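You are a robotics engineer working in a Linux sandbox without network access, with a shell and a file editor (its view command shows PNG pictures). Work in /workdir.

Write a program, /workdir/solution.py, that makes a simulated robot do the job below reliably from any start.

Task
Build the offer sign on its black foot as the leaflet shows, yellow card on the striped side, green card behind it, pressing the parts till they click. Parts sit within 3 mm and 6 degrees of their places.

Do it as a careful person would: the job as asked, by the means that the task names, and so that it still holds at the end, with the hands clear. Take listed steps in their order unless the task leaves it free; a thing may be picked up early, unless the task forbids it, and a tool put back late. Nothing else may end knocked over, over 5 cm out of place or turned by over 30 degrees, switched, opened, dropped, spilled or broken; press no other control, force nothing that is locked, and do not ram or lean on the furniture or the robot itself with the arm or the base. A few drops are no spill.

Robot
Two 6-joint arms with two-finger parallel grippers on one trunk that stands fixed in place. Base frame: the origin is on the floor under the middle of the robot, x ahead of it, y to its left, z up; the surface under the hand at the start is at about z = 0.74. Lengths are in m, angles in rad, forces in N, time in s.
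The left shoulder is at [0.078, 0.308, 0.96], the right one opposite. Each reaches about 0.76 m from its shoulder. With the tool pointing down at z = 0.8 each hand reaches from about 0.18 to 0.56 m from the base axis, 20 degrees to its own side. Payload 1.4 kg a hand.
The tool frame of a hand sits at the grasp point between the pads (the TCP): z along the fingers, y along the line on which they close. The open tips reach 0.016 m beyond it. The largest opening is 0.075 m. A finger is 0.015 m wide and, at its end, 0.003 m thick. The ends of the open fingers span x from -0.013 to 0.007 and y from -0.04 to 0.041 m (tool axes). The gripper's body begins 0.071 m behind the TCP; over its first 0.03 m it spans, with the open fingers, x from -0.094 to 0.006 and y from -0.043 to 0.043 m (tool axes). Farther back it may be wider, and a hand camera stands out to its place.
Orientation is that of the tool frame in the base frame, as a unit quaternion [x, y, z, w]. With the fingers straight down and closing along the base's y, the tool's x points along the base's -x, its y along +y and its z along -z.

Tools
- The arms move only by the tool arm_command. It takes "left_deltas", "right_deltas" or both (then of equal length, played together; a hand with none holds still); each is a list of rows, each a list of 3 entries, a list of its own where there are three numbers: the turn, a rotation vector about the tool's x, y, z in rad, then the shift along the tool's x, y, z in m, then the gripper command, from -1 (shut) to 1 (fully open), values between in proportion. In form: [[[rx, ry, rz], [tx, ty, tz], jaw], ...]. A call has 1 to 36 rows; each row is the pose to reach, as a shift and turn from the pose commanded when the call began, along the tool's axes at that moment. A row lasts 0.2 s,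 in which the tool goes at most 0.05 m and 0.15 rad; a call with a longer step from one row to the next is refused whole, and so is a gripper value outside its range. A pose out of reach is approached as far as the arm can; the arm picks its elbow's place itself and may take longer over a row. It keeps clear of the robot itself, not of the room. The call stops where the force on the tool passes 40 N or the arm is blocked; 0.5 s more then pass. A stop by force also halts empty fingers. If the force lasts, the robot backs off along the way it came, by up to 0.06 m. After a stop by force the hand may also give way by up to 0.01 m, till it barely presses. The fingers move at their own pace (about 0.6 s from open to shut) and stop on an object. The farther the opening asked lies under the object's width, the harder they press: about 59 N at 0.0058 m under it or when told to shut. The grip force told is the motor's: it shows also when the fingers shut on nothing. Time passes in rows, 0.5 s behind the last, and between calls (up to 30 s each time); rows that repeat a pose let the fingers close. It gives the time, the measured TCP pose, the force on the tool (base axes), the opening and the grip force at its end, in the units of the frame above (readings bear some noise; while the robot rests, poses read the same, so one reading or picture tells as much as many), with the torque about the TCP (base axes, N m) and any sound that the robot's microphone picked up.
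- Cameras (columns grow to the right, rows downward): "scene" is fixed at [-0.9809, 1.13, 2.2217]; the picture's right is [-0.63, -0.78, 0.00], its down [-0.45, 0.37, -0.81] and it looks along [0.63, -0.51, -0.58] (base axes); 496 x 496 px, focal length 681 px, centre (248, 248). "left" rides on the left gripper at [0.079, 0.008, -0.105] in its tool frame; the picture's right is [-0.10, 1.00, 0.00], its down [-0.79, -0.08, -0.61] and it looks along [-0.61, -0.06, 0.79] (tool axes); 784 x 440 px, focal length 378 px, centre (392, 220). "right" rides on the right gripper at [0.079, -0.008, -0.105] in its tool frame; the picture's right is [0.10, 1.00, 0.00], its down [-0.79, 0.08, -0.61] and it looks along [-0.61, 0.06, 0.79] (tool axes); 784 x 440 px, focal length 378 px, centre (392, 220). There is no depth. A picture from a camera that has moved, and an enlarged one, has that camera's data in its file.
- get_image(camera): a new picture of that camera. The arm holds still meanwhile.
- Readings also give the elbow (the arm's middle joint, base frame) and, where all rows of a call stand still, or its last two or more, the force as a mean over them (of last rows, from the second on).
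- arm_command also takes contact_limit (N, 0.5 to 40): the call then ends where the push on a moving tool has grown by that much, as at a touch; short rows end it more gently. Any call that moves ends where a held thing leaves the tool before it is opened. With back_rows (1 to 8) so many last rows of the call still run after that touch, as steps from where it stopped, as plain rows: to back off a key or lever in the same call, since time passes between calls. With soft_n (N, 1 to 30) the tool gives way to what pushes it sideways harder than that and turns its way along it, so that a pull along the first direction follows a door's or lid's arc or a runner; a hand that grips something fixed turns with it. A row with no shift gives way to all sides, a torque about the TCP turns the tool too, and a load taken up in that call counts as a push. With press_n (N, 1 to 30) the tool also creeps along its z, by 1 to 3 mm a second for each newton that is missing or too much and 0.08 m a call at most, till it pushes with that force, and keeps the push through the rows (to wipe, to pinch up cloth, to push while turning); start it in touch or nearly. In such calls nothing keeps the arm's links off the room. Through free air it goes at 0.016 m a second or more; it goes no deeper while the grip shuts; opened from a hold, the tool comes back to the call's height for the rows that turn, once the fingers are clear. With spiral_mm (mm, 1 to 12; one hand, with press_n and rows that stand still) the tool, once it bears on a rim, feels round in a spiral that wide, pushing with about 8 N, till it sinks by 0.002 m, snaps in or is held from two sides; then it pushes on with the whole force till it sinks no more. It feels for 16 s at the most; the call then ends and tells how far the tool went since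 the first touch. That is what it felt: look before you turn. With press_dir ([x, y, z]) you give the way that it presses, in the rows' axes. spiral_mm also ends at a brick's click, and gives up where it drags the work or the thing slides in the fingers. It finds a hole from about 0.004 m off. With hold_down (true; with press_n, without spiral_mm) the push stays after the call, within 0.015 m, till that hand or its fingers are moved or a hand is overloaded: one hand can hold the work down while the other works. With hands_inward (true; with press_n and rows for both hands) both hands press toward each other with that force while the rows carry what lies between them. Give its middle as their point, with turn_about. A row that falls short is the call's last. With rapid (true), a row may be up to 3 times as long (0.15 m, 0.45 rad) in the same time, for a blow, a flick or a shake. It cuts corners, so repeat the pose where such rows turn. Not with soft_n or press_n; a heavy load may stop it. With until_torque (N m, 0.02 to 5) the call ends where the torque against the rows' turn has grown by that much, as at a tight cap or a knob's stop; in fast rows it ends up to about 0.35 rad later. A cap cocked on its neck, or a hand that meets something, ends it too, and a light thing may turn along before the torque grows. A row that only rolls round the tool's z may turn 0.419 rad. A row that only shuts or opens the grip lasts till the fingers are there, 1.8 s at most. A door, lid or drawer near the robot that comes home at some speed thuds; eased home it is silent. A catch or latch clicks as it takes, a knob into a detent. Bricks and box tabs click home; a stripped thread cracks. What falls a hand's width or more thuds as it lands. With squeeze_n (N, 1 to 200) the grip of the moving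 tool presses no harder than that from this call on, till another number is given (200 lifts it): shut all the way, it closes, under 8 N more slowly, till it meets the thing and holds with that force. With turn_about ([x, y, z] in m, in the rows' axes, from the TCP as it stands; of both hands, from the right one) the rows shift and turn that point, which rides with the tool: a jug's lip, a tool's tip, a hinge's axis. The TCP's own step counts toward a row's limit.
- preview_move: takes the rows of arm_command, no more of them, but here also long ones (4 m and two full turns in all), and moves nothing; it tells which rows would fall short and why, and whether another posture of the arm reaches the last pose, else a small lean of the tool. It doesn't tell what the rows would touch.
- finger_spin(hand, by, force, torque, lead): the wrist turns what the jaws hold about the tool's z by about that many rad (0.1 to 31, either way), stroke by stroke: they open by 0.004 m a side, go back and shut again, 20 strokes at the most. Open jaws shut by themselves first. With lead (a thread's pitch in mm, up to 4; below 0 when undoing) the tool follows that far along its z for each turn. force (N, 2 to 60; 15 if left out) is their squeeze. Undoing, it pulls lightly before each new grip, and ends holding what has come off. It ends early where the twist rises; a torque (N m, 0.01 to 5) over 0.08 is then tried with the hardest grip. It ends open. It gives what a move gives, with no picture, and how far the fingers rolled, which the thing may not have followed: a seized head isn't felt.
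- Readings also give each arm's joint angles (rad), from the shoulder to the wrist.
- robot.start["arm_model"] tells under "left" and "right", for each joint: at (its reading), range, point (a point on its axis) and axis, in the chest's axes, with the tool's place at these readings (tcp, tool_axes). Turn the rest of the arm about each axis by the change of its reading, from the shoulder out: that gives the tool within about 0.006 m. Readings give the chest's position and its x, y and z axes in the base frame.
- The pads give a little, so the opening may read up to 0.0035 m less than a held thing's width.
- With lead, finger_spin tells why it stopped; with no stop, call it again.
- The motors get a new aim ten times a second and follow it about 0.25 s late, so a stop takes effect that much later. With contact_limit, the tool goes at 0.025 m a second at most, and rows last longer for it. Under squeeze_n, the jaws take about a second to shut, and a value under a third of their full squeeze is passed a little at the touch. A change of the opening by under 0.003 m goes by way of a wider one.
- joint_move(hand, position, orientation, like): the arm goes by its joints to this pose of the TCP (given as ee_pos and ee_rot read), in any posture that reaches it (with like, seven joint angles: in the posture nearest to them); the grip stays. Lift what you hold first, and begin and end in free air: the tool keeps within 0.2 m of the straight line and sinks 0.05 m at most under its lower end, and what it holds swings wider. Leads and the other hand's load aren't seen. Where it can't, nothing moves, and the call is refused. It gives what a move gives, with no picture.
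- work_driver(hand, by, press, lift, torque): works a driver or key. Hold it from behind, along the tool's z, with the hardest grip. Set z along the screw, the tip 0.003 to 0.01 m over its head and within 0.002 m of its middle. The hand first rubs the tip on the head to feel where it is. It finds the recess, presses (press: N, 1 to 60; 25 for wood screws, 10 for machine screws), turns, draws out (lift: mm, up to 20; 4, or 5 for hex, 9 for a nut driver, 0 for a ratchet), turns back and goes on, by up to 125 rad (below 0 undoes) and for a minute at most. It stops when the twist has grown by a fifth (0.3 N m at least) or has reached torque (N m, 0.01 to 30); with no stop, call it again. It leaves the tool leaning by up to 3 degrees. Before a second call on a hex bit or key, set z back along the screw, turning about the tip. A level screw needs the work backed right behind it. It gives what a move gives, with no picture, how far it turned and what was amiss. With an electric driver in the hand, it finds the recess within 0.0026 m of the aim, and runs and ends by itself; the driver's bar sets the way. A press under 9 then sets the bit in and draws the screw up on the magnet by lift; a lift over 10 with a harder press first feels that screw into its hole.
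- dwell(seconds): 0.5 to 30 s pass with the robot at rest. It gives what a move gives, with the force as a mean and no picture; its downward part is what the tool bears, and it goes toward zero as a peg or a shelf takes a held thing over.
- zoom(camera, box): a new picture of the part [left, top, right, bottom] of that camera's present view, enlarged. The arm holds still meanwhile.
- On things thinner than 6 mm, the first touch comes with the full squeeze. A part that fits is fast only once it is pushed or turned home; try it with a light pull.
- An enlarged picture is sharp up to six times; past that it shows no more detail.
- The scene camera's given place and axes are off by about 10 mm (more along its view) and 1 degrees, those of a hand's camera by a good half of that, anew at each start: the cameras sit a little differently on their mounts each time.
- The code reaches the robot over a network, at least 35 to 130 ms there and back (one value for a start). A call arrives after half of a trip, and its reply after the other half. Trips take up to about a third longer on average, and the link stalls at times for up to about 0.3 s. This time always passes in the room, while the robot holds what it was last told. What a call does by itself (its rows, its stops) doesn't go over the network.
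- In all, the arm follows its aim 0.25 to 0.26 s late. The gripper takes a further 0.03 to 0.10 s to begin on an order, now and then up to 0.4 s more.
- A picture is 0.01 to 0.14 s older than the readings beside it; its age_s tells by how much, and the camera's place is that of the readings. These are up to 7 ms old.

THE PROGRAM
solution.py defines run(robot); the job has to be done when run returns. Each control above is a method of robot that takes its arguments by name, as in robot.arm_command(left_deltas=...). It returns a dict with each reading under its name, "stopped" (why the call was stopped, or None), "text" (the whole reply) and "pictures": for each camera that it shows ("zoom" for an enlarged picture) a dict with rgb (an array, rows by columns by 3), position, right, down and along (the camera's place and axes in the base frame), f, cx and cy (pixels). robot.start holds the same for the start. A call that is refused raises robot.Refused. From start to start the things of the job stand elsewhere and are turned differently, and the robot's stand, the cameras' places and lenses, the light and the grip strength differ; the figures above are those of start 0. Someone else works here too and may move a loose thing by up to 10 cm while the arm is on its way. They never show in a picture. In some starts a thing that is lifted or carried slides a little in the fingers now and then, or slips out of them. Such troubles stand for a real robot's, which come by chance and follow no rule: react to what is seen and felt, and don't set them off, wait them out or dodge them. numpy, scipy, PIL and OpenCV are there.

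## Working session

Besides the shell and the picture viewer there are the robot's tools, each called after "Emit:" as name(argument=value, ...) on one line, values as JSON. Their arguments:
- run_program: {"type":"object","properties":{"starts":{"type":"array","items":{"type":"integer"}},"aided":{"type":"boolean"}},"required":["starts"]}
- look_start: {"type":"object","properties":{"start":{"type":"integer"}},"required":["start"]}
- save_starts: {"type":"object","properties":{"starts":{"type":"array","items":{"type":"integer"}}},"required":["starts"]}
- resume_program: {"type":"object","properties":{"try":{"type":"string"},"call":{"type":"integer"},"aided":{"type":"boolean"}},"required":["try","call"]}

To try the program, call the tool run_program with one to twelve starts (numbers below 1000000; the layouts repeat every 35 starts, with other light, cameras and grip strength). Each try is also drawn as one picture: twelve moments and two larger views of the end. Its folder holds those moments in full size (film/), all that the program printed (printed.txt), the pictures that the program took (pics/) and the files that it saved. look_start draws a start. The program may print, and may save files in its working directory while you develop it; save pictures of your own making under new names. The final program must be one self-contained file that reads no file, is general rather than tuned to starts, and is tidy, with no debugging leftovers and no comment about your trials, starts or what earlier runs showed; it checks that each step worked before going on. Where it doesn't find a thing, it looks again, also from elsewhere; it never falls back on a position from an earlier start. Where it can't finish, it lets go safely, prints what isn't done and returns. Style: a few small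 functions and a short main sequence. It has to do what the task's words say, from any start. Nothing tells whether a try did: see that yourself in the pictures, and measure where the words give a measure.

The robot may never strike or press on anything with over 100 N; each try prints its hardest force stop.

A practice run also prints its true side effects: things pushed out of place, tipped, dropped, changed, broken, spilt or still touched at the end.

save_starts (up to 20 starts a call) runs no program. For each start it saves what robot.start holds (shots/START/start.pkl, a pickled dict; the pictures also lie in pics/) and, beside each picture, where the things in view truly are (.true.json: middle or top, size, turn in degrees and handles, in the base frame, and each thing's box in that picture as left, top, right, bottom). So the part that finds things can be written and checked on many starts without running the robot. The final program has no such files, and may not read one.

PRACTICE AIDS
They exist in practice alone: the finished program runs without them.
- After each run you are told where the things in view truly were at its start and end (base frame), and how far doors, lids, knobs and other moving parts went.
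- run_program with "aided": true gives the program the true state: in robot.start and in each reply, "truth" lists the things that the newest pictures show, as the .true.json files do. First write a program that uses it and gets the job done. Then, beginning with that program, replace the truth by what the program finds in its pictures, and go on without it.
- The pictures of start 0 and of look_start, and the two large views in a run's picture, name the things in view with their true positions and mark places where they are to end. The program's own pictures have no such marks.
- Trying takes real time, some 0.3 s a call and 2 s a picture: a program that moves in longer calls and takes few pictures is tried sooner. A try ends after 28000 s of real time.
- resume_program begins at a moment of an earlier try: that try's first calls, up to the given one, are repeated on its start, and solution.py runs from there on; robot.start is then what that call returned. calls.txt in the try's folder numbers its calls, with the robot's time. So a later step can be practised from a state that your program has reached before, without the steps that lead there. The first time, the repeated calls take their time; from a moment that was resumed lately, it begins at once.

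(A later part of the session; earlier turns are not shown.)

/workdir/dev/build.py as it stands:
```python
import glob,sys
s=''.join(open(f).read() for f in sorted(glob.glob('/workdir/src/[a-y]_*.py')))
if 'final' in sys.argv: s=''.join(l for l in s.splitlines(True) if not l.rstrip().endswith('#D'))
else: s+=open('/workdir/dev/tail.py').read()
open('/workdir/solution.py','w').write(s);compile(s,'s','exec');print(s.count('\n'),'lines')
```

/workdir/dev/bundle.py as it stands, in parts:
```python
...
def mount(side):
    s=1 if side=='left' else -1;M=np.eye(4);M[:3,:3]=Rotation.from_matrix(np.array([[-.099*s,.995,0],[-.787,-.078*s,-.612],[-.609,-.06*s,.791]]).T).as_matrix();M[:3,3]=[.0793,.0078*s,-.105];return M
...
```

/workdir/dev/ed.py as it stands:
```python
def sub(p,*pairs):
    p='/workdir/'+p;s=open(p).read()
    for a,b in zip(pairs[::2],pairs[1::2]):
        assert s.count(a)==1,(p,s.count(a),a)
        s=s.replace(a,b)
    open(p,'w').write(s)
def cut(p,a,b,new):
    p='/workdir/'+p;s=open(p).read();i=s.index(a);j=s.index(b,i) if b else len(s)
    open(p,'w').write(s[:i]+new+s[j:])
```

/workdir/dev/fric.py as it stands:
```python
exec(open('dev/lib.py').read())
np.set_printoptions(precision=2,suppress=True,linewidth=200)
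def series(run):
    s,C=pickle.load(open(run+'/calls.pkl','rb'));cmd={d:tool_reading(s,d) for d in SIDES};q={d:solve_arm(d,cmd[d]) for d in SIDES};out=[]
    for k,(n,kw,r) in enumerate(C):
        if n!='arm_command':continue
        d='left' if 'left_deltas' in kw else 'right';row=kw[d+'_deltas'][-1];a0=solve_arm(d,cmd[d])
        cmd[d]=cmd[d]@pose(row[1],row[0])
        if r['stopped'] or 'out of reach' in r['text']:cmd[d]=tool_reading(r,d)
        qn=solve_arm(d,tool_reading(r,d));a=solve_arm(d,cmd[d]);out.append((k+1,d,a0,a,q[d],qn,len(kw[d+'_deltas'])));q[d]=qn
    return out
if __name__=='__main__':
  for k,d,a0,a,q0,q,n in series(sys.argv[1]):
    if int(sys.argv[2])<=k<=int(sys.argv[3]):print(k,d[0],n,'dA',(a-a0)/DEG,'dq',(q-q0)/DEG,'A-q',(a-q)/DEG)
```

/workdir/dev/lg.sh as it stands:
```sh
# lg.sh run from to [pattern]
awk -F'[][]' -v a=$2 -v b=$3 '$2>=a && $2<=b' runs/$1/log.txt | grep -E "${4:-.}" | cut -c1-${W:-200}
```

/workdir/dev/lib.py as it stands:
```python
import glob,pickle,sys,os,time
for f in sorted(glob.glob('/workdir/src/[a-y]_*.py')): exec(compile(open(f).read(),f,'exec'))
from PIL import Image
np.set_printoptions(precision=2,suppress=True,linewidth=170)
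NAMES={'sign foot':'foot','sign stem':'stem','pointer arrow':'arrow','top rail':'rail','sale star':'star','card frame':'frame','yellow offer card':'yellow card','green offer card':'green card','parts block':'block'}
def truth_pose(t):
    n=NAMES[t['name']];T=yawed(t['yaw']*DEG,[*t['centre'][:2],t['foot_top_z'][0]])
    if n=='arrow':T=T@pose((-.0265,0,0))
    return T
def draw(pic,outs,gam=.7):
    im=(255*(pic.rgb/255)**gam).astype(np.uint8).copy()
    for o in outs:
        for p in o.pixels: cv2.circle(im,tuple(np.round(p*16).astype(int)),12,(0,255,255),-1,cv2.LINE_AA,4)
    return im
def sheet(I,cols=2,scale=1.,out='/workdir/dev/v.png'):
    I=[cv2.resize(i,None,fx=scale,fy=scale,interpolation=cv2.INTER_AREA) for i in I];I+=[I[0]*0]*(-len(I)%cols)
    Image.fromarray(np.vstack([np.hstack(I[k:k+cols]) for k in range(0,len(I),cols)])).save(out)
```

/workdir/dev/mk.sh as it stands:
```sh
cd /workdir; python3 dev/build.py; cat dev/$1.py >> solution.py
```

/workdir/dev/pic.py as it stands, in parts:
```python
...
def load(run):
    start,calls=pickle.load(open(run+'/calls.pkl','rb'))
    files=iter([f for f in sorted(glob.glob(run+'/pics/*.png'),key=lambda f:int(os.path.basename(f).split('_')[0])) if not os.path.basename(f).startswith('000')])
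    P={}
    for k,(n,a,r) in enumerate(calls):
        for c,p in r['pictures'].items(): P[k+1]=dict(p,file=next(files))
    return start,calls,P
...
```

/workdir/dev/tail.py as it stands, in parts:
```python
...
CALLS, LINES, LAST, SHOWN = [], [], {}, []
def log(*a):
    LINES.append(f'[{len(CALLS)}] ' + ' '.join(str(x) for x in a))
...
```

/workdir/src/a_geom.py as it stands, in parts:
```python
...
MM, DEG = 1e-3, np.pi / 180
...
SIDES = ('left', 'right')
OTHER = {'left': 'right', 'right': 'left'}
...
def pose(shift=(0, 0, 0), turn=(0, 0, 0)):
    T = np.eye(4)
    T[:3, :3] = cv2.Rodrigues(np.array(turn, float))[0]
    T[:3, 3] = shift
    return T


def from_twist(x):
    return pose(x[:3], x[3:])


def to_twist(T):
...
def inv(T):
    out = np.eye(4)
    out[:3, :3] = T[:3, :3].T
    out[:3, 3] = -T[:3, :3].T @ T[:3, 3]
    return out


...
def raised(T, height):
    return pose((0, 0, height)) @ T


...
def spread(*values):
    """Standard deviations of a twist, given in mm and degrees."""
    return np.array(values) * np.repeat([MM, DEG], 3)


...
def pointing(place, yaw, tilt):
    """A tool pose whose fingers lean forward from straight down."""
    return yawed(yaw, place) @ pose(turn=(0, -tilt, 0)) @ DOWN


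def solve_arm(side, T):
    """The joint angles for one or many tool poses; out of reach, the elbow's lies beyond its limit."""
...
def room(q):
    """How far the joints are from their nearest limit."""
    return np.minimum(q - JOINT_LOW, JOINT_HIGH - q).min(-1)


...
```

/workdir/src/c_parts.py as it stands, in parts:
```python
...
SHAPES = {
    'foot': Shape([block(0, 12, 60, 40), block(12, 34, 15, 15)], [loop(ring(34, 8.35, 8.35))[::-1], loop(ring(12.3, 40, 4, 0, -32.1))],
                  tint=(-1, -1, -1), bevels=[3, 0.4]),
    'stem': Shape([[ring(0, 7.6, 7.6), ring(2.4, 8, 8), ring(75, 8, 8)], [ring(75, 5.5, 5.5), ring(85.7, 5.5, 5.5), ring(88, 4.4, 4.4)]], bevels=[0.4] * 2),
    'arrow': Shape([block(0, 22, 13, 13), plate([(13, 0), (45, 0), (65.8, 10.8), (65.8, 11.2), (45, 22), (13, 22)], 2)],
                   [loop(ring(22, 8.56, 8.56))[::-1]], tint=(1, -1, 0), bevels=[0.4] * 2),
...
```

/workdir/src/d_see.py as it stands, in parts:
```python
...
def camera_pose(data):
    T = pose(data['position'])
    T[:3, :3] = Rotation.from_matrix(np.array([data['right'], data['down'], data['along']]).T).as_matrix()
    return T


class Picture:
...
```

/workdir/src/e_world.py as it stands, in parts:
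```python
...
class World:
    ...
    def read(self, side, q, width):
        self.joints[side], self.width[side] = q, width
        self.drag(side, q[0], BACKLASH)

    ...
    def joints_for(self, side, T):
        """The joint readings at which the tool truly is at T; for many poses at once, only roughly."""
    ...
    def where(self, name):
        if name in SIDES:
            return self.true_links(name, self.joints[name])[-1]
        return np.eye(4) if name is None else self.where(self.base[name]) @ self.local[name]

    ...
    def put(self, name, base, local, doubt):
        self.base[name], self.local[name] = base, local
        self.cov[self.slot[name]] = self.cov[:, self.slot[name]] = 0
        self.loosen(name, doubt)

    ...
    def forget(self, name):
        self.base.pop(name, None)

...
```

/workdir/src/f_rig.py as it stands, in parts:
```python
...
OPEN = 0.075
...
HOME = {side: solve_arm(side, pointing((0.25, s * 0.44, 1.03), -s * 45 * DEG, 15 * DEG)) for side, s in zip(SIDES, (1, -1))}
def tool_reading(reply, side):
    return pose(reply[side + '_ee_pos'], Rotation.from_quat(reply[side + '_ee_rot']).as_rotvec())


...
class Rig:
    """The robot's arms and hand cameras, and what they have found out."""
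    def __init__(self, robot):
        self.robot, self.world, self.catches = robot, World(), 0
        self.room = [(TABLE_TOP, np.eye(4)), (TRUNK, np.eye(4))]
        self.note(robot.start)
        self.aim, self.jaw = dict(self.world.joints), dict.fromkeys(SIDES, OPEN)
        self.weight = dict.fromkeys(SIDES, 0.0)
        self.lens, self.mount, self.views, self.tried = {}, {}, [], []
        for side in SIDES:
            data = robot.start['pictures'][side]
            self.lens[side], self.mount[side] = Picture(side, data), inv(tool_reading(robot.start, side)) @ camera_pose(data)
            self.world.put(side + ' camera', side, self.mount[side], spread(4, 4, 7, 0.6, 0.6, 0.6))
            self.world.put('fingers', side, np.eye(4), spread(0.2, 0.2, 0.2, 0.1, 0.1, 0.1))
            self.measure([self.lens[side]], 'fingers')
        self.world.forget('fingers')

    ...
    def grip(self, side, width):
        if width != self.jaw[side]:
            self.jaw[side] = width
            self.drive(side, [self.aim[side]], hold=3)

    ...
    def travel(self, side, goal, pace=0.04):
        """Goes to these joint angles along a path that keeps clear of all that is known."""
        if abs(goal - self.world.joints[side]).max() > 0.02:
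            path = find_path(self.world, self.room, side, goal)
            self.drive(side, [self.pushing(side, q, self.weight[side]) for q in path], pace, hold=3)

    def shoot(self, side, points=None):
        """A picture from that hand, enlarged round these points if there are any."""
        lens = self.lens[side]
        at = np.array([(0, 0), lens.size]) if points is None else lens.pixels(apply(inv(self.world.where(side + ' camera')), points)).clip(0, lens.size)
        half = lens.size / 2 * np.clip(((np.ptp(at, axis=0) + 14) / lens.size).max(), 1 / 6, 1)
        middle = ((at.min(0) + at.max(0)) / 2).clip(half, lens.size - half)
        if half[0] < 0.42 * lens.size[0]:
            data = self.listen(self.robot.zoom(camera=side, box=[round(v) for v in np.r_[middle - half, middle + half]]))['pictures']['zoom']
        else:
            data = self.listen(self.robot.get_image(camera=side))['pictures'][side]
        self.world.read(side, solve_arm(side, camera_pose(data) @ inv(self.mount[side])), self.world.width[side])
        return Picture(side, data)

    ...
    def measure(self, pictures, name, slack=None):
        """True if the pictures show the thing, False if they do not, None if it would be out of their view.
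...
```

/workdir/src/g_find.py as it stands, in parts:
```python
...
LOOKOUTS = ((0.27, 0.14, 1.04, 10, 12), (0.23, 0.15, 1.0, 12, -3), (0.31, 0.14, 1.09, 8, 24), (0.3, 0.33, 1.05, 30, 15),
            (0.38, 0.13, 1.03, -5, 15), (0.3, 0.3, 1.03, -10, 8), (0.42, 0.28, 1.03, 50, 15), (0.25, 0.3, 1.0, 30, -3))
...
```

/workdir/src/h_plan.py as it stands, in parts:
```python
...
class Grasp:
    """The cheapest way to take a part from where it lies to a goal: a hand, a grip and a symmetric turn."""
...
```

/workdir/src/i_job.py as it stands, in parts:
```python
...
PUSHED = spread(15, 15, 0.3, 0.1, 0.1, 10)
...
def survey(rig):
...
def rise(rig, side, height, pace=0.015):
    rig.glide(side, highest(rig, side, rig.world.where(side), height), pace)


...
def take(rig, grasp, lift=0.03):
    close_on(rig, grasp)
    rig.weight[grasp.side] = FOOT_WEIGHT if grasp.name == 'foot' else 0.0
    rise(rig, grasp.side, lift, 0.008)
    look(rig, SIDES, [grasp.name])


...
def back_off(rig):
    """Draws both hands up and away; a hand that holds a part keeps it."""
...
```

```bash
cd /workdir && W=130 sh dev/lg.sh 034_start6 108 131 ; python3 dev/fric.py runs/034_start6 108 122; python3 dev/replay.py runs/034_start6 119 120 122 123 >/dev/null
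```

```text
[109]     fit l f1162 foot q0.76 sh0.26 n181 su0 e1.10
[109]     fit r f597 foot q0.72 sh0.41 n239 su0 e1.55
[109]     fit l f1162 stem q0.72 sh0.41 n103 su0 e1.10
[109]     fit r f597 stem q0.70 sh0.34 n64 su0 e1.55
[109]     fit l f1162 arrow q0.67 sh0.75 n187 su0 e1.10
[109]     fit r f597 arrow q0.75 sh0.88 n141 su0 e1.55
[109]   off arrow [ 1.24  1.97 58.93  0.29 -0.06 -0.04] [0.24 0.13 0.2  0.23 0.24 0.33]
[110]     swoop 59.5 [ 0.05 -0.89 59.45  0.03  0.19  0.11] [1.  0.2 0.6] [-0.    0.41 -0.1  -0.17 -0.06  0.04]
[112]     fit l f1154 foot q0.77 sh0.27 n180 su0 e1.10
[112]     fit r f597 foot q0.72 sh0.41 n237 su0 e1.54
[112]     fit l f1154 stem q0.72 sh0.41 n103 su0 e1.10
[112]     fit r f597 stem q0.72 sh0.33 n62 su0 e1.54
[112]     fit l f1154 arrow q0.67 sh0.75 n185 su0 e1.10
[112]     fit r f597 arrow q0.75 sh0.88 n141 su0 e1.54
[112]   off arrow [ 0.46  0.39 60.07  0.08 -0.03  0.16] [0.23 0.13 0.2  0.21 0.23 0.31]
[113]   sink 51.0 [-0.5  -1.25 51.3   0.03  0.18  0.07] [ 0.5 -0.5 -0.1] [-0.    0.41 -0.1  -0.17 -0.06  0.04]
[113] ENTERED 18
[116]     fit l f1019 foot q0.75 sh0.27 n159 su0 e1.10
[116]     fit r f558 foot q0.72 sh0.42 n217 su0 e1.50
[116]     fit l f1019 stem q0.68 sh0.74 n165 su0 e1.10
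[116]     fit r f558 stem q0.72 sh0.73 n121 su0 e1.50
[116]     fit l f1019 arrow q0.66 sh0.74 n160 su0 e1.10
[116]     fit r f558 arrow q0.73 sh0.88 n133 su1 e1.50
[116]   off arrow [ 0.28  1.95 77.15  0.48 -0.07 -0.07] [0.3  0.16 0.2  0.28 0.34 0.33]
[117]     swoop 59.5 [-0.39 -0.53 61.72 -0.08  0.12 -0.08] [0.3 0.5 0.1] [0. 0. 0. 0. 0. 0.]
[118]     swoop 59.5 [-0.62  0.26 60.3  -0.11  0.22 -0.26] [0.5 0.1 0.8] [-0.01  0.08  0.19 -0.19  0.06  0.06]
[119]     swoop 59.5 [ 0.64  0.28 59.86  0.08 -0.18  0.  ] [-1.9 -1.  -0.4] [-0.02  0.25  0.04 -0.08  0.18  0.23]
[120]     swoop 59.5 [ 0.57 -0.35 59.76  0.08 -0.18  0.08] [-0.2  0.1 -0.1] [-0.03  0.25  0.09 -0.18  0.08  0.23]
[122]     fit l f1152 foot q0.77 sh0.27 n180 su0 e1.10
[122]     fit r f591 foot q0.73 sh0.41 n235 su0 e1.54
[122]     fit l f1152 stem q0.72 sh0.42 n105 su0 e1.10
[122]     fit r f591 stem q0.72 sh0.41 n78 su0 e1.54
[122]     fit l f1152 arrow q0.67 sh0.74 n183 su0 e1.10
[122]     fit r f591 arrow q0.76 sh0.88 n140 su0 e1.54
[122]   off arrow [ 1.    1.21 60.69  0.09 -0.44 -0.01] [0.25 0.14 0.2  0.25 0.28 0.31]
[123]     swoop 59.5 [-0.88 -0.72 58.94 -0.17  0.08  0.17] [ 0.4 -0.6  0.8] [ 0.12  0.37  0.04 -0.37 -0.17  0.17]
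[125]     fit l f1154 foot q0.77 sh0.27 n180 su0 e1.10
[125]     fit r f600 foot q0.72 sh0.41 n238 su0 e1.55
[125]     fit l f1154 stem q0.72 sh0.41 n103 su0 e1.10
[125]     fit r f600 stem q0.69 sh0.32 n62 su0 e1.55
[125]     fit l f1154 arrow q0.67 sh0.75 n184 su0 e1.10
[125]     fit r f600 arrow q0.75 sh0.88 n143 su0 e1.55
[125]   off arrow [-0.    0.83 59.43 -0.04 -0.11  0.18] [0.24 0.13 0.19 0.23 0.25 0.3 ]
[126]     swoop 59.5 [-0.23 -2.22 59.49 -0.17  0.03  0.23] [ 0.3 -0.1 -1. ] [ 0.18  0.46 -0.12 -0.34 -0.24  0.01]
[127]     swoop 59.5 [-0.3  -0.02 57.65 -0.    0.11 -0.08] [0.9 0.1 0.4] [ 0.16  0.25  0.22 -0.42 -0.23 -0.13]
[129]     fit l f1165 foot q0.76 sh0.27 n182 su0 e1.10
[129]     fit r f602 foot q0.72 sh0.41 n237 su0 e1.55
[129]     fit l f1165 stem q0.74 sh0.40 n100 su0 e1.10
[129]     fit r f602 stem q0.69 sh0.33 n63 su0 e1.55
[129]     fit l f1165 arrow q0.66 sh0.75 n187 su1 e1.10
[129]     fit r f602 arrow q0.76 sh0.88 n144 su0 e1.55
[129]   off arrow [ 0.96  1.19 57.86  0.07 -0.15 -0.04] [0.23 0.13 0.19 0.22 0.23 0.29]
[130]     swoop 59.5 [-1.4  -1.14 59.18 -0.    0.46 -0.1 ] [0.7 0.  0.1] [ 0.07  0.3  -0.1  -0.18 -0.32 -0.08]
[131]     swoop 59.5 [-0.08  0.47 59.73  0.08  0.11 -0.07] [0.3 0.8 0.8] [-0.    0.17  0.08 -0.16 -0.04  0.02]
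110 r 11 dA [-0.43  0.08 -0.22 -0.    0.03  0.14] dq [-0.27  0.09 -0.43  0.26 -0.02  0.26] A-q [-0.12  0.22  0.22 -0.29  0.12  0.07]
113 r 14 dA [ 0.02  0.63  1.02 -1.65 -0.02 -0.01] dq [-0.01  0.69  0.83 -1.51 -0.    0.01] A-q [-0.09  0.16  0.42 -0.43  0.11  0.06]
114 r 10 dA [ 0.   -2.35 -3.67  5.88  0.08 -0.08] dq [ 0.03 -1.76 -3.18  5.32 -0.03 -0.23] A-q [-0.12 -0.43 -0.07  0.13  0.22  0.2 ]
117 r 13 dA [ 0.05  1.28  2.74 -3.97 -0.01  0.01] dq [-0.04  0.72  2.35 -3.56  0.11  0.07] A-q [-0.03  0.13  0.32 -0.27  0.1   0.14]
118 r 10 dA [ 0.    0.09  0.18 -0.25  0.07  0.01] dq [ 0.08 -0.13  0.55 -0.53 -0.1  -0.2 ] A-q [-0.11  0.36 -0.05  0.01  0.26  0.35]
119 r 10 dA [ 0.07  0.17 -0.14  0.12  0.12  0.17] dq [-0.03  0.28 -0.32  0.38  0.37  0.29] A-q [-0.    0.24  0.12 -0.25  0.01  0.23]
120 r 11 dA [-0.05 -0.    0.05 -0.11 -0.1  -0.  ] dq [-0.08  0.15 -0.22  0.1  -0.    0.08] A-q [ 0.03  0.09  0.39 -0.46 -0.09  0.14]
```

```bash
cd /workdir && cat > /tmp/a.py <<'E'
exec(open('dev/lib.py').read())
for run,lo,hi in (('runs/034_start6',108,135),('runs/034_start14',108,135)):
    s,C=pickle.load(open(run+'/calls.pkl','rb'))
    M={d:inv(tool_reading(s,d))@camera_pose(s['pictures'][d]) for d in SIDES};print(run,{d:to_twist(M[d])/spread(1,1,1,1,1,1) for d in SIDES})
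    last=s
    for k,(n,kw,r) in enumerate(C):
        if n=='arm_command':last=r;continue
        d=kw['camera'];p=list(r['pictures'].values())[0];T=camera_pose(p)@inv(M[d]);R=tool_reading(last,d)
        if lo<=k<hi:print(k+1,d[0],(T[:3,3]-R[:3,3])/MM,(solve_arm(d,T)-solve_arm(d,R))/DEG,p.get('age_s'))
print(p, last['right_ee_rot'], last['right_joint angles'])
E
python3 /tmp/a.py
```

```text
runs/034_start6 {'left': array([  80.12,    7.52, -104.54,  -28.49,  -31.23,   91.76]), 'right': array([  79.76,   -8.54, -105.51,  -30.52,  -27.62,   81.11])}
109 r [-1.48 -0.43  0.62] [-0.07 -0.25  0.26  0.14  0.19  0.12] 0.131
111 l [-1.12 -0.9   0.81] [-0.11 -0.02 -0.12  0.17 -0.14  0.17] 0.128
112 r [-1.36 -0.27  0.53] [-0.05 -0.23  0.25  0.11  0.19  0.15] 0.124
115 l [-1.12 -0.79  0.7 ] [-0.1  -0.03 -0.08  0.15 -0.14  0.16] 0.107
116 r [-1.51 -0.4   0.58] [-0.08 -0.24  0.25  0.16  0.22  0.14] 0.112
121 l [-1.13 -0.79  0.79] [-0.1  -0.02 -0.12  0.18 -0.14  0.16] 0.134
122 r [-1.51 -0.59  0.63] [-0.09 -0.34  0.4   0.03  0.2   0.16] 0.106
124 l [-1.13 -0.79  0.79] [-0.1  -0.02 -0.12  0.18 -0.14  0.16] 0.102
125 r [-1.48 -0.05  0.38] [ 0.01 -0.2   0.24  0.1   0.12  0.02] 0.108
128 l [-1.14 -0.89  0.69] [-0.11 -0.01 -0.12  0.17 -0.14  0.17] 0.126
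129 r [-1.49 -0.29  0.28] [-0.04 -0.21  0.27  0.08  0.17  0.04] 0.119
132 l [-1.14 -0.89  0.79] [-0.11 -0.   -0.16  0.21 -0.14  0.17] 0.104
133 r [-1.35 -0.3   0.52] [-0.03 -0.21  0.21  0.14  0.13  0.1 ] 0.123
135 l [-1.13 -0.89  0.79] [-0.11 -0.   -0.16  0.2  -0.14  0.17] 0.129
runs/034_start14 {'left': array([  79.31,    8.54, -104.28,  -28.43,  -31.34,   91.87]), 'right': array([  80.1 ,   -7.14, -105.37,  -30.58,  -27.7 ,   81.16])}
110 l [-0.1  -0.18  0.88] [-0.   -0.16  0.11 -0.1  -0.09 -0.13] 0.027
111 r [0.46 1.44 1.21] [ 0.27 -0.15 -0.07 -0.23 -0.03 -0.56] 0.047
114 l [-0.26 -0.01  0.32] [-0.02 -0.12  0.15 -0.09  0.02  0.07] 0.032
115 r [0.45 1.44 1.22] [ 0.28 -0.11 -0.13 -0.13 -0.03 -0.44] 0.019
119 l [0.3 0.4 0.5] [ 0.08 -0.1   0.07 -0.05 -0.11 -0.13] 0.024
120 r [0.46 1.34 1.12] [ 0.25 -0.26  0.08 -0.43 -0.04 -0.64] 0.031
122 l [-0.18  0.19  0.66] [ 0.01 -0.19  0.21 -0.12 -0.05 -0.  ] 0.015
123 r [0.45 1.44 1.23] [ 0.27 -0.26  0.07 -0.42 -0.04 -0.66] 0.045
126 l [-0.14  0.17  0.43] [ 0.01 -0.16  0.21 -0.16 -0.05 -0.11] 0.041
127 r [0.44 1.44 1.13] [ 0.27 -0.25  0.07 -0.42 -0.03 -0.66] 0.038
130 l [-0.26 -0.01  0.25] [ 0.01 -0.14  0.2  -0.15 -0.11 -0.02] 0.043
131 r [0.4  1.66 1.11] [ 0.29 -0.25  0.1  -0.45  0.   -0.68] 0.039
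134 l [-0.06  0.2   0.42] [ 0.03 -0.11  0.11 -0.05 -0.07 -0.05] 0.025
135 r [0.4  1.66 1.12] [ 0.29 -0.24  0.08 -0.43  0.01 -0.68] 0.022
{'position': array([ 0.34, -0.36,  0.96]), 'right': array([-0.97,  0.23, -0.08]), 'down': array([-0.06,  0.07,  1.  ]), 'along': array([ 0.24,  0.97, -0.06]), 'f': 1130.2, 'cx': 402.5, 'cy': 658.5, 'age_s': 0.015} [-0.541, 0.731, 0.245, 0.337] [-0.075, 0.0, 0.0, 2.051, 0.833, 0.742, -1.236]
```

```bash
cd /workdir && cat > /tmp/a.py <<'E'
exec(open('dev/lib.py').read())
np.set_printoptions(precision=3)
S=spread(1,1,1,1,1,1);ALL={d:[] for d in SIDES}
for run in sorted(glob.glob('runs/027*'))[:7]+sorted(glob.glob('runs/034*')):
    s,C=pickle.load(open(run+'/calls.pkl','rb'))
    last=s;X={d:[] for d in SIDES}
    for k,(n,kw,r) in enumerate(C):
        if n=='arm_command':last=r;continue
        d=kw['camera'];p=list(r['pictures'].values())[0];X[d].append(to_twist(inv(tool_reading(last,d))@camera_pose(p))/S)
    for d in SIDES:
        x=np.array(X[d]);ALL[d].append(np.median(x,0));print(run[5:],d[0],np.median(x,0),'sd',(1.48*np.median(abs(x-np.median(x,0)),0)).round(2),'start',(to_twist(inv(tool_reading(s,d))@camera_pose(s['pictures'][d]))/S-np.median(x,0)).round(2))
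for d in SIDES:print(np.mean(ALL[d],0),np.std(ALL[d],0))
print({k:v for k,v in s.items() if k not in('pictures','text','arm_model')}); print({k:v for k,v in s['pictures']['left'].items() if k!='rgb'})
E
python3 /tmp/a.py
```

```text
027_start10 l [  79.669    7.214 -104.772  -28.43   -31.338   91.789] sd [0.22 0.35 0.16 0.06 0.04 0.06] start [ 0.1   0.67  0.47 -0.01 -0.    0.04]
027_start10 r [  79.493   -7.967 -105.458  -30.604  -27.696   81.121] sd [0.23 0.36 0.17 0.05 0.08 0.05] start [ 0.19 -0.16  0.01  0.06 -0.03 -0.07]
027_start11 l [  80.202    7.947 -104.74   -28.5    -31.41    91.771] sd [0.12 0.45 0.26 0.04 0.07 0.04] start [ 0.09  0.06  0.27 -0.02 -0.03 -0.03]
027_start11 r [  79.884   -8.219 -105.718  -30.578  -27.777   81.096] sd [0.21 0.19 0.2  0.06 0.07 0.03] start [-0.03 -0.02  0.25 -0.06  0.04  0.04]
027_start12 l [  79.684    6.996 -104.627  -28.446  -31.377   91.801] sd [0.04 0.24 0.05 0.02 0.   0.05] start [ 0.08  0.19 -0.04  0.07  0.05  0.02]
027_start12 r [  79.646   -8.315 -105.488  -30.578  -27.705   81.12 ] sd [0.5  0.38 0.14 0.06 0.07 0.04] start [-0.12 -0.36  0.07  0.04 -0.1  -0.  ]
027_start13 l [  79.626    8.351 -104.824  -28.414  -31.332   91.759] sd [0.41 0.22 0.31 0.05 0.06 0.04] start [-0.4   0.3   0.08 -0.01  0.1   0.06]
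027_start13 r [  79.178   -7.182 -105.271  -30.621  -27.682   81.118] sd [0.78 0.35 0.26 0.08 0.06 0.04] start [ 0.51  0.09 -0.16  0.    0.08  0.01]
027_start14 l [  79.899    8.348 -104.985  -28.4    -31.398   91.842] sd [0.55 0.71 0.38 0.05 0.04 0.05] start [-0.59  0.19  0.71 -0.03  0.06  0.03]
027_start14 r [  79.011   -7.007 -105.452  -30.542  -27.775   81.169] sd [0.77 0.15 0.51 0.03 0.06 0.06] start [ 1.09 -0.13  0.08 -0.03  0.08 -0.01]
027_start15 l [  78.857    8.304 -104.395  -28.448  -31.235   91.703] sd [0.45 0.71 0.19 0.06 0.07 0.06] start [-0.28 -0.12 -0.2   0.07 -0.05  0.08]
027_start15 r [  78.183   -7.572 -104.789  -30.614  -27.615   81.122] sd [0.19 0.85 0.27 0.07 0.03 0.03] start [ 0.83  0.46 -0.73  0.04  0.05  0.03]
027_start16 l [  78.649    8.031 -104.404  -28.301  -31.273   91.753] sd [0.53 0.79 0.31 0.08 0.09 0.13] start [-0.43 -0.07  0.04  0.04  0.    0.1 ]
027_start16 r [  78.322   -7.646 -105.021  -30.536  -27.612   81.234] sd [0.23 0.72 0.29 0.13 0.12 0.06] start [-0.11  0.5  -0.48  0.11  0.1  -0.04]
034_start14 l [  79.323    8.718 -104.671  -28.374  -31.42    91.827] sd [0.33 0.21 0.24 0.07 0.06 0.07] start [-0.01 -0.18  0.39 -0.06  0.08  0.04]
034_start14 r [  78.454   -6.892 -105.188  -30.55   -27.769   81.156] sd [0.45 0.15 0.57 0.06 0.03 0.06] start [ 1.64 -0.25 -0.18 -0.03  0.07  0.01]
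034_start6 l [  79.139    7.121 -104.033  -28.373  -31.402   91.626] sd [0.13 0.33 0.24 0.02 0.11 0.03] start [ 0.98  0.4  -0.51 -0.12  0.17  0.14]
034_start6 r [  79.599   -7.248 -105.568  -30.719  -27.703   81.127] sd [0.22 0.24 0.2  0.07 0.06 0.05] start [ 0.16 -1.3   0.06  0.19  0.08 -0.01]
[  79.45     7.892 -104.606  -28.409  -31.354   91.764] [0.472 0.592 0.27  0.054 0.061 0.062]
[  79.086   -7.561 -105.328  -30.593  -27.704   81.14 ] [0.596 0.491 0.274 0.053 0.059 0.039]
{'stopped': None, 'time_s': 0.0, 'left_ee_pos': [0.3095, 0.3711, 0.9608], 'left_ee_rot': [-0.001, 1.0, 0.006, -0.003], 'left_contact_force': [0.3, -0.4, 0.2], 'left_ft_torque': [-0.01, 0.02, -0.01], 'left_gripper_width': 0.0749, 'left_grasp_force': 0.0, 'left_joint angles': [-0.23, 0.119, 0.0, 1.777, 1.248, 1.585, -0.229], 'left_elbow': [0.1073, 0.3127, 1.2224], 'right_ee_pos': [0.2736, -0.3293, 1.0189], 'right_ee_rot': [-0.003, 1.0, -0.002, -0.001], 'right_contact_force': [0.6, -0.5, -0.3], 'right_ft_torque': [0.0, -0.03, 0.04], 'right_gripper_width': 0.0749, 'right_grasp_force': 0.0, 'right_joint angles': [-0.11, -0.04, 0.0, 1.71, 1.473, 1.574, -0.115], 'right_elbow': [0.0714, -0.3015, 1.2261], 'chest position': [0.0, 0.0001, 0.9601], 'chest axes': [[1.0, 0.0004, 0.0], [-0.0004, 1.0, 0.0], [0.0, 0.0, 1.0]]}
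{'position': array([0.23 , 0.377, 1.066]), 'right': array([0.095, 0.996, 0.013]), 'down': array([ 0.791, -0.083,  0.606]), 'along': array([ 0.604, -0.047, -0.796]), 'f': 377.6, 'cx': 392.0, 'cy': 220.0, 'age_s': 0.118}
```

```bash
cd /workdir && cat > /tmp/a.py <<'E'
exec(open('dev/lib.py').read())
np.set_printoptions(precision=3)
S=spread(1,1,1,1,1,1)
M={'left':from_twist(np.array([79.45,7.892,-104.606,-28.409,-31.354,91.764])*S),'right':from_twist(np.array([79.086,-7.561,-105.328,-30.593,-27.704,81.14])*S)}
for run in sorted(glob.glob('runs/027*'))[3:7]+sorted(glob.glob('runs/034*')):
    s,C=pickle.load(open(run+'/calls.pkl','rb'))
    last=s;X={d:[] for d in SIDES}
    for k,(n,kw,r) in enumerate(C):
        if n=='arm_command':last=r;continue
        d=kw['camera'];p=list(r['pictures'].values())[0];j=np.delete(last[d+'_joint angles'],2)
        a,b=solve_arm(d,tool_reading(last,d)),solve_arm(d,camera_pose(p)@inv(M[d]))
        X[d].append(np.r_[j,a,b])
    for d in SIDES:
        x=np.array(X[d]);j,a,b=x[:,:6],x[:,6:12],x[:,12:]
        sg=np.sign([np.corrcoef(j[:,i],a[:,i])[0,1] for i in range(6)]);j=j*sg
        print(run[5:],d[0],'ee-j',np.std((a-j)/DEG,0),'cam-j',np.std((b-j)/DEG,0),'ee-cam',np.std((a-b)/DEG,0))
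s,C=pickle.load(open('runs/034_start14/calls.pkl','rb'));prev=None
for k,(n,kw,r) in enumerate(C[100:150]):
    if n=='arm_command':print(k+101,list(kw)[0][0],r['time_s'],r['right_ee_pos'],r['right_ee_rot'],r['right_joint angles'])
E
python3 /tmp/a.py
```

```text
027_start13 l ee-j [0.044 0.059 0.103 0.08  0.055 0.06 ] cam-j [0.054 0.148 0.275 0.128 0.053 0.066] ee-cam [0.048 0.15  0.271 0.134 0.06  0.06 ]
027_start13 r ee-j [0.04  0.064 0.102 0.088 0.056 0.069] cam-j [0.059 0.061 0.069 0.057 0.046 0.048] ee-cam [0.06  0.091 0.127 0.083 0.054 0.075]
027_start14 l ee-j [0.041 0.077 0.139 0.115 0.05  0.058] cam-j [0.054 0.103 0.217 0.172 0.053 0.07 ] ee-cam [0.05  0.132 0.263 0.184 0.059 0.076]
027_start14 r ee-j [0.044 0.088 0.179 0.114 0.062 0.06 ] cam-j [0.047 0.065 0.113 0.166 0.042 0.091] ee-cam [0.046 0.116 0.229 0.227 0.055 0.096]
027_start15 l ee-j [0.045 0.058 0.081 0.086 0.063 0.07 ] cam-j [0.068 0.078 0.157 0.124 0.045 0.05 ] ee-cam [0.056 0.083 0.172 0.143 0.066 0.078]
027_start15 r ee-j [0.042 0.068 0.122 0.094 0.045 0.075] cam-j [0.065 0.141 0.341 0.18  0.046 0.068] ee-cam [0.079 0.142 0.323 0.189 0.06  0.09 ]
027_start16 l ee-j [0.04  0.064 0.094 0.085 0.053 0.061] cam-j [0.084 0.068 0.174 0.147 0.052 0.081] ee-cam [0.083 0.087 0.191 0.165 0.074 0.105]
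027_start16 r ee-j [0.065 0.056 0.083 0.08  0.061 0.067] cam-j [0.096 0.107 0.268 0.159 0.072 0.115] ee-cam [0.121 0.128 0.287 0.183 0.098 0.133]
034_start14 l ee-j [0.047 0.048 0.062 0.066 0.069 0.065] cam-j [0.053 0.08  0.103 0.062 0.036 0.044] ee-cam [0.05  0.074 0.108 0.087 0.07  0.081]
034_start14 r ee-j [0.055 0.058 0.073 0.084 0.06  0.068] cam-j [0.04  0.09  0.082 0.174 0.042 0.115] ee-cam [0.061 0.097 0.115 0.2   0.05  0.145]
034_start6 l ee-j [0.04  0.075 0.137 0.091 0.062 0.061] cam-j [0.038 0.053 0.062 0.051 0.025 0.044] ee-cam [0.027 0.097 0.128 0.098 0.071 0.075]
034_start6 r ee-j [0.048 0.055 0.089 0.085 0.058 0.065] cam-j [0.044 0.054 0.072 0.059 0.037 0.043] ee-cam [0.036 0.054 0.089 0.092 0.045 0.055]
102 l 162.5 [0.2518, -0.4413, 1.0294] [-0.381, 0.915, 0.049, 0.121] [-0.637, -0.12, 0.0, 1.719, 1.503, 1.312, -1.421]
103 r 164.4 [0.2516, -0.4404, 1.0294] [-0.382, 0.915, 0.05, 0.121] [-0.634, -0.122, 0.0, 1.721, 1.503, 1.312, -1.419]
104 r 167.3 [0.3734, -0.2291, 0.9512] [-0.542, 0.731, 0.243, 0.337] [-0.075, 0.0, 0.0, 2.047, 0.834, 0.744, -1.237]
107 l 168.8 [0.3733, -0.229, 0.9511] [-0.542, 0.731, 0.243, 0.337] [-0.075, 0.0, 0.0, 2.047, 0.834, 0.744, -1.236]
108 l 171.8 [0.3733, -0.229, 0.9511] [-0.542, 0.731, 0.243, 0.337] [-0.075, 0.0, 0.0, 2.047, 0.834, 0.744, -1.236]
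109 l 174.5 [0.3732, -0.229, 0.951] [-0.542, 0.731, 0.243, 0.337] [-0.075, 0.0, 0.0, 2.049, 0.834, 0.744, -1.236]
112 l 178.2 [0.3732, -0.229, 0.9509] [-0.542, 0.731, 0.243, 0.337] [-0.075, 0.0, 0.0, 2.049, 0.834, 0.744, -1.236]
113 l 180.5 [0.3731, -0.229, 0.9509] [-0.541, 0.731, 0.243, 0.337] [-0.075, 0.0, 0.0, 2.049, 0.834, 0.744, -1.236]
116 l 184.0 [0.3731, -0.229, 0.9509] [-0.541, 0.731, 0.243, 0.337] [-0.075, 0.0, 0.0, 2.049, 0.834, 0.744, -1.236]
117 l 186.5 [0.373, -0.229, 0.9508] [-0.541, 0.731, 0.243, 0.337] [-0.075, 0.0, 0.0, 2.049, 0.834, 0.744, -1.236]
118 l 189.3 [0.373, -0.2289, 0.9508] [-0.542, 0.731, 0.244, 0.336] [-0.075, 0.0, 0.0, 2.049, 0.834, 0.744, -1.236]
121 l 192.3 [0.373, -0.2289, 0.9507] [-0.542, 0.731, 0.244, 0.336] [-0.075, 0.0, 0.0, 2.049, 0.834, 0.744, -1.236]
124 l 196.2 [0.3729, -0.2289, 0.9507] [-0.542, 0.731, 0.244, 0.336] [-0.075, 0.0, 0.0, 2.049, 0.834, 0.744, -1.236]
125 l 198.7 [0.3729, -0.2289, 0.9507] [-0.542, 0.731, 0.244, 0.336] [-0.075, 0.0, 0.0, 2.049, 0.833, 0.744, -1.236]
128 l 202.2 [0.3729, -0.2293, 0.9507] [-0.542, 0.731, 0.244, 0.336] [-0.075, 0.0, 0.0, 2.049, 0.833, 0.744, -1.236]
129 l 204.8 [0.3728, -0.2293, 0.9507] [-0.542, 0.731, 0.244, 0.336] [-0.075, 0.0, 0.0, 2.049, 0.833, 0.744, -1.236]
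132 l 208.6 [0.3728, -0.2293, 0.9507] [-0.542, 0.731, 0.244, 0.336] [-0.075, 0.0, 0.0, 2.051, 0.833, 0.744, -1.236]
133 l 211.2 [0.3728, -0.2293, 0.9507] [-0.542, 0.731, 0.244, 0.336] [-0.075, 0.0, 0.0, 2.051, 0.833, 0.744, -1.236]
136 l 214.7 [0.3728, -0.2293, 0.9506] [-0.542, 0.731, 0.244, 0.336] [-0.075, 0.0, 0.0, 2.051, 0.833, 0.744, -1.236]
137 l 217.2 [0.3727, -0.2293, 0.9506] [-0.541, 0.731, 0.244, 0.336] [-0.075, 0.0, 0.0, 2.051, 0.833, 0.744, -1.236]
138 l 219.8 [0.3727, -0.2292, 0.9506] [-0.541, 0.731, 0.244, 0.336] [-0.075, 0.0, 0.0, 2.051, 0.833, 0.744, -1.236]
139 l 222.5 [0.3727, -0.2292, 0.9506] [-0.541, 0.731, 0.244, 0.336] [-0.075, 0.0, 0.0, 2.051, 0.833, 0.744, -1.236]
140 l 225.3 [0.3727, -0.2292, 0.9506] [-0.541, 0.731, 0.244, 0.336] [-0.075, 0.0, 0.0, 2.051, 0.833, 0.744, -1.236]
143 l 228.1 [0.3727, -0.2292, 0.9506] [-0.541, 0.731, 0.244, 0.336] [-0.075, 0.0, 0.0, 2.051, 0.833, 0.744, -1.236]
146 l 231.2 [0.3727, -0.2292, 0.9506] [-0.541, 0.731, 0.244, 0.336] [-0.075, 0.0, 0.0, 2.051, 0.833, 0.744, -1.236]
149 l 234.8 [0.3727, -0.2292, 0.9505] [-0.541, 0.731, 0.244, 0.336] [-0.075, 0.0, 0.0, 2.051, 0.833, 0.744, -1.236]
150 l 238.4 [0.3726, -0.2292, 0.9505] [-0.541, 0.731, 0.244, 0.336] [-0.075, 0.0, 0.0, 2.051, 0.833, 0.744, -1.236]
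```

```bash
cd /workdir && PYTHONPATH=dev:$PYTHONPATH python3 - <<'E'
from ed import *
sub('src/f_rig.py',
"        self.world.read(side, solve_arm(side, camera_pose(data) @ inv(self.mount[side])), self.world.width[side])\n","",
"self.lens, self.mount, self.views, self.tried = {}, {}, [], []","self.lens, self.views, self.tried = {}, [], []",
"""            self.lens[side], self.mount[side] = Picture(side, data), inv(tool_reading(robot.start, side)) @ camera_pose(data)
            self.world.put(side + ' camera', side, self.mount[side], spread""","""            self.lens[side] = Picture(side, data)
            self.world.put(side + ' camera', side, inv(tool_reading(robot.start, side)) @ camera_pose(data), spread""")
E
sh dev/mk.sh exp3
```

```text
1517 lines
```

Emit:
run_program(starts=[6])

```text
start 6: the program ran to its end; ended at 273 s after 165 calls; force stops 0; side effects: sg arrow is still touched; picture: runs/035_start6/film.png
truly, at the start (base frame, m): sign foot middle [0.442, -0.158, 0.757], turned 116.0 degrees; pointer arrow middle [0.271, 0.026, 0.751], turned 95.0 degrees; green offer card middle [0.362, 0.02, 0.782], turned -97.0 degrees; yellow offer card middle [0.407, 0.015, 0.782], turned -97.0 degrees; sign stem middle [0.415, -0.311, 0.784], turned -117.0 degrees; card frame middle [0.47, 0.007, 0.817], turned -97.0 degrees; top rail middle [0.295, -0.241, 0.75], turned -77.0 degrees; sale star middle [0.563, -0.026, 0.771], turned -95.0 degrees; number two block middle [0.51, -0.494, 0.756], turned -85.0 degrees; number nine block middle [0.51, -0.557, 0.756], turned -94.0 degrees; parts block middle [0.42, 0.013, 0.758], turned -97.0 degrees
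truly, at the end (base frame, m): sign foot middle [0.442, -0.158, 0.757], turned 116.0 degrees; pointer arrow middle [0.43, -0.134, 0.861], turned 116.0 degrees; green offer card middle [0.362, 0.02, 0.782], turned -97.0 degrees; yellow offer card middle [0.407, 0.015, 0.782], turned -97.0 degrees; sign stem middle [0.442, -0.158, 0.8], turned -64.0 degrees; card frame middle [0.47, 0.007, 0.817], turned -97.0 degrees; top rail middle [0.295, -0.241, 0.75], turned -77.0 degrees; sale star middle [0.563, -0.026, 0.771], turned -95.0 degrees; parts block middle [0.42, 0.013, 0.758], turned -97.0 degrees; offer sign leaflet middle [0.719, -0.146, 0.873], turned -87.0 degrees; number two block middle [0.51, -0.494, 0.756], turned -85.0 degrees; number three block middle [0.582, -0.494, 0.756], turned -91.0 degrees; number eight block middle [0.654, -0.494, 0.756], turned -91.0 degrees; number nine block middle [0.51, -0.557, 0.756], turned -94.0 degrees; number six block middle [0.582, -0.557, 0.756], turned -94.0 degrees
```

```bash
cd /workdir && for s in 6; do grep -E "ENTERED|sink 51|TROUB" runs/035_start$s/log.txt | cut -c1-42 | tr '\n' ';' | sed 's/  */ /g' | cut -c1-1800; echo; echo; done;  W=70 sh dev/lg.sh 035_start6 68 110 'sink|swoop|off|ENT'
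```

```text
[91] sink 51.0 [-0.43 -0.09 51.16 0.02 ;[91] ENTERED 19;[103] sink 51.0 [-0.27 0.41 51.39 0.04;[103] ENTERED 9;[119] sink 51.0 [-0.27 -0.74 56.68 -0.36;[124] sink 51.0 [-0.57 -0.72 52.98 -0.29;[124] ENTERED 18;[132] sink 51.0 [-0.09 -1.24 56.92 -0.2 ;[136] sink 51.0 [-0.03 0.25 51.04 0.17;[136] ENTERED 9;[144] sink 51.0 [ 0.35 -1.07 56.72 -0.26;[148] sink 51.0 [-0.66 -1.4 56.84 -0.2 ;[153] sink 51.0 [ 0.05 -0.61 51.65 -0.08;[153] ENTERED 14;[162] sink 51.0 [-0.06 0.74 51.37 0.04;[162] ENTERED 6;


[70]   off arrow [-1.14  0.4  87.29 -0.24  0.27 -0.69] [0.38 0.26 0.23
[73]     swoop 59.5 [-0.5  -0.11 61.58 -0.29  0.05  0.24] [0.5 0.  0.2
[74]     swoop 59.5 [-0.58 -0.5  61.48 -0.21  0.05 -0.19] [0.2 0.3 0.4
[75]     swoop 59.5 [-0.12  0.15 58.48  0.22 -0.05  0.  ] [0.4 0.  0. 
[77]   off arrow [ 1.28  0.37 58.62  0.25 -0.38 -0.02] [0.31 0.18 0.22
[78]     swoop 59.5 [ 0.36  0.34 58.43  0.1   0.1   0.04] [ 0.5 -0.1  
[80]   off arrow [ 0.65  0.42 58.45  0.13  0.03  0.06] [0.28 0.16 0.22
[81]     swoop 59.5 [-0.49  0.15 58.44 -0.06  0.03 -0.12] [-0.9  0.1  
[83]   off arrow [-0.79  0.06 58.48 -0.06  0.07 -0.14] [0.27 0.15 0.21
[84]     swoop 59.5 [-1.05  0.01 59.47  0.02  0.13 -0.23] [0.7 0.  0.2
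[85]     swoop 59.5 [ 0.01 -0.69 61.16 -0.06  0.15  0.14] [ 0.3 -0.5 -
[87]   off arrow [ 0.45 -0.65 61.11 -0.03  0.09  0.16] [0.25 0.15 0.19
[88]     swoop 59.5 [ 0.25 -0.55 60.6  -0.07  0.04  0.02] [-0.6  0.2 -
[90]   off arrow [-0.01 -0.54 60.8  -0.06  0.06  0.01] [0.25 0.14 0.2 
[91]   sink 51.0 [-0.43 -0.09 51.16  0.02  0.17  0.08] [0.  0.5 0.1] [
[91] ENTERED 19
[94]   off arrow [-0.73  0.89 76.35  0.56  0.08  0.24] [0.31 0.17 0.2 
[95]     swoop 59.5 [-1.44 -0.1  62.01  0.05  0.31  0.14] [2.3 0.3 0.6
[96]     swoop 59.5 [-0.12  0.15 58.83 -0.08 -0.06 -0.08] [ 0.7 -0.3  
[98]   off arrow [ 0.89  0.32 59.23 -0.06 -0.26  0.01] [0.27 0.15 0.19
[99]     swoop 59.5 [ 0.87 -0.9  60.41 -0.32 -0.28  0.08] [-0.2  0.5  
[100]     swoop 59.5 [-0.23 -0.45 59.93 -0.16  0.05 -0.3 ] [-0.3 -0.6 
[102]   off arrow [-0.13 -0.05 59.94 -0.07  0.03 -0.2 ] [0.26 0.14 0.1
[103]   sink 51.0 [-0.27  0.41 51.39  0.04  0.04 -0.04] [ 0.3 -1.  -0.
[103] ENTERED 9
[106]   off arrow [-0.3   0.05 75.62  0.35  0.07 -0.15] [0.3  0.17 0.1
[107]     swoop 59.5 [-0.63  0.05 61.03 -0.06  0.16 -0.02] [-0.6 -0.6 
[108]     swoop 59.5 [-0.55 -0.99 60.83 -0.15  0.11 -0.11] [-0.9 -0.2 
[109]     swoop 59.5 [-0.24  0.76 58.22  0.01  0.08 -0.17] [0.6 0.8 0.
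[110]     swoop 59.5 [ 0.78 -0.01 61.18  0.03 -0.27  0.22] [0.1 0.  0.
```

```bash
cd /workdir && cat > dev/exp4.py <<'E'

NAMES={'sign foot':'foot','sign stem':'stem','pointer arrow':'arrow','top rail':'rail','sale star':'star','card frame':'frame','yellow offer card':'yellow card','green offer card':'green card','parts block':'block'}
def real_run(robot):
    rig = Rig(robot); world = rig.world
    survey(rig)
    rnd = np.random.default_rng(int(abs(robot.start['left_ee_pos'][0]) * 1e4))
    drops = {}
    for name in ['stem', 'arrow', 'rail', 'star', 'green card', 'yellow card', 'frame']:
        try:
            scene = world.scene()
            g = Grasp(rig, scene, name, raised(scene[name], 0.002), 0.03)
            take(rig, g); side = g.side
            T = world.where(name); share = rnd.uniform(0.1, 1.0)
            for _ in range(30):
                goal = T.copy(); goal[:3, 3] += share * (world.where('foot')[:3, 3] - T[:3, 3]) * (1, 1, 0) + np.r_[rnd.normal(0, 0.04, 2), rnd.uniform(0.06, 0.16)]
                goal = goal @ pose(turn=rnd.normal(0, 1, 3) * (0.25, 0.25, 0.6))
                q = world.joints_for(side, goal @ inv(world.local[name]))
                if room(q) > 0.1 and goal[0, 3] > 0.3: break
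            rig.travel(side, q)
            drops[name] = world.where(name)
            rig.grip(side, OPEN); world.forget(name)
            rise(rig, side, 0.03)
        except Trouble as t:
            log('TROUBLE', name, t); back_off(rig)
    data = []
    for k, (x, y, z, yaw, tilt) in enumerate(LOOKOUTS[:3:2]):
        for side, s in (('right', -1), ('left', 1)):
            rig.travel(OTHER[side], HOME[OTHER[side]])
            rig.travel(side, solve_arm(side, pointing((x, s * y, z), -s * yaw * DEG, tilt * DEG)))
            r = robot.get_image(camera=side); full = r['pictures'][side]
            for name in ('foot', 'block'): rig.measure([Picture(side, full)], name, PUSHED)
            truth = {NAMES[t['name']]: t for t in (r['truth']['things'] if isinstance(r['truth'], dict) else r['truth']) if t['name'] in NAMES}
            zooms = {}
            for name in drops:
                if name in truth:
                    c = np.array(truth[name]['centre']); rad = SHAPES[name].radius + 0.015
                    rig.shoot(side, c + rad * np.r_[np.eye(3), -np.eye(3)]); zooms[name] = list(LAST['pictures'].values())[0]
            data.append(dict(side=side, full=full, zooms=zooms, truth=truth, world=copy.deepcopy(vars(world)), drops=drops))
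    pickle.dump(data, open('drops.pkl', 'wb'))
E
sh dev/mk.sh exp4
```

```text
1517 lines
```

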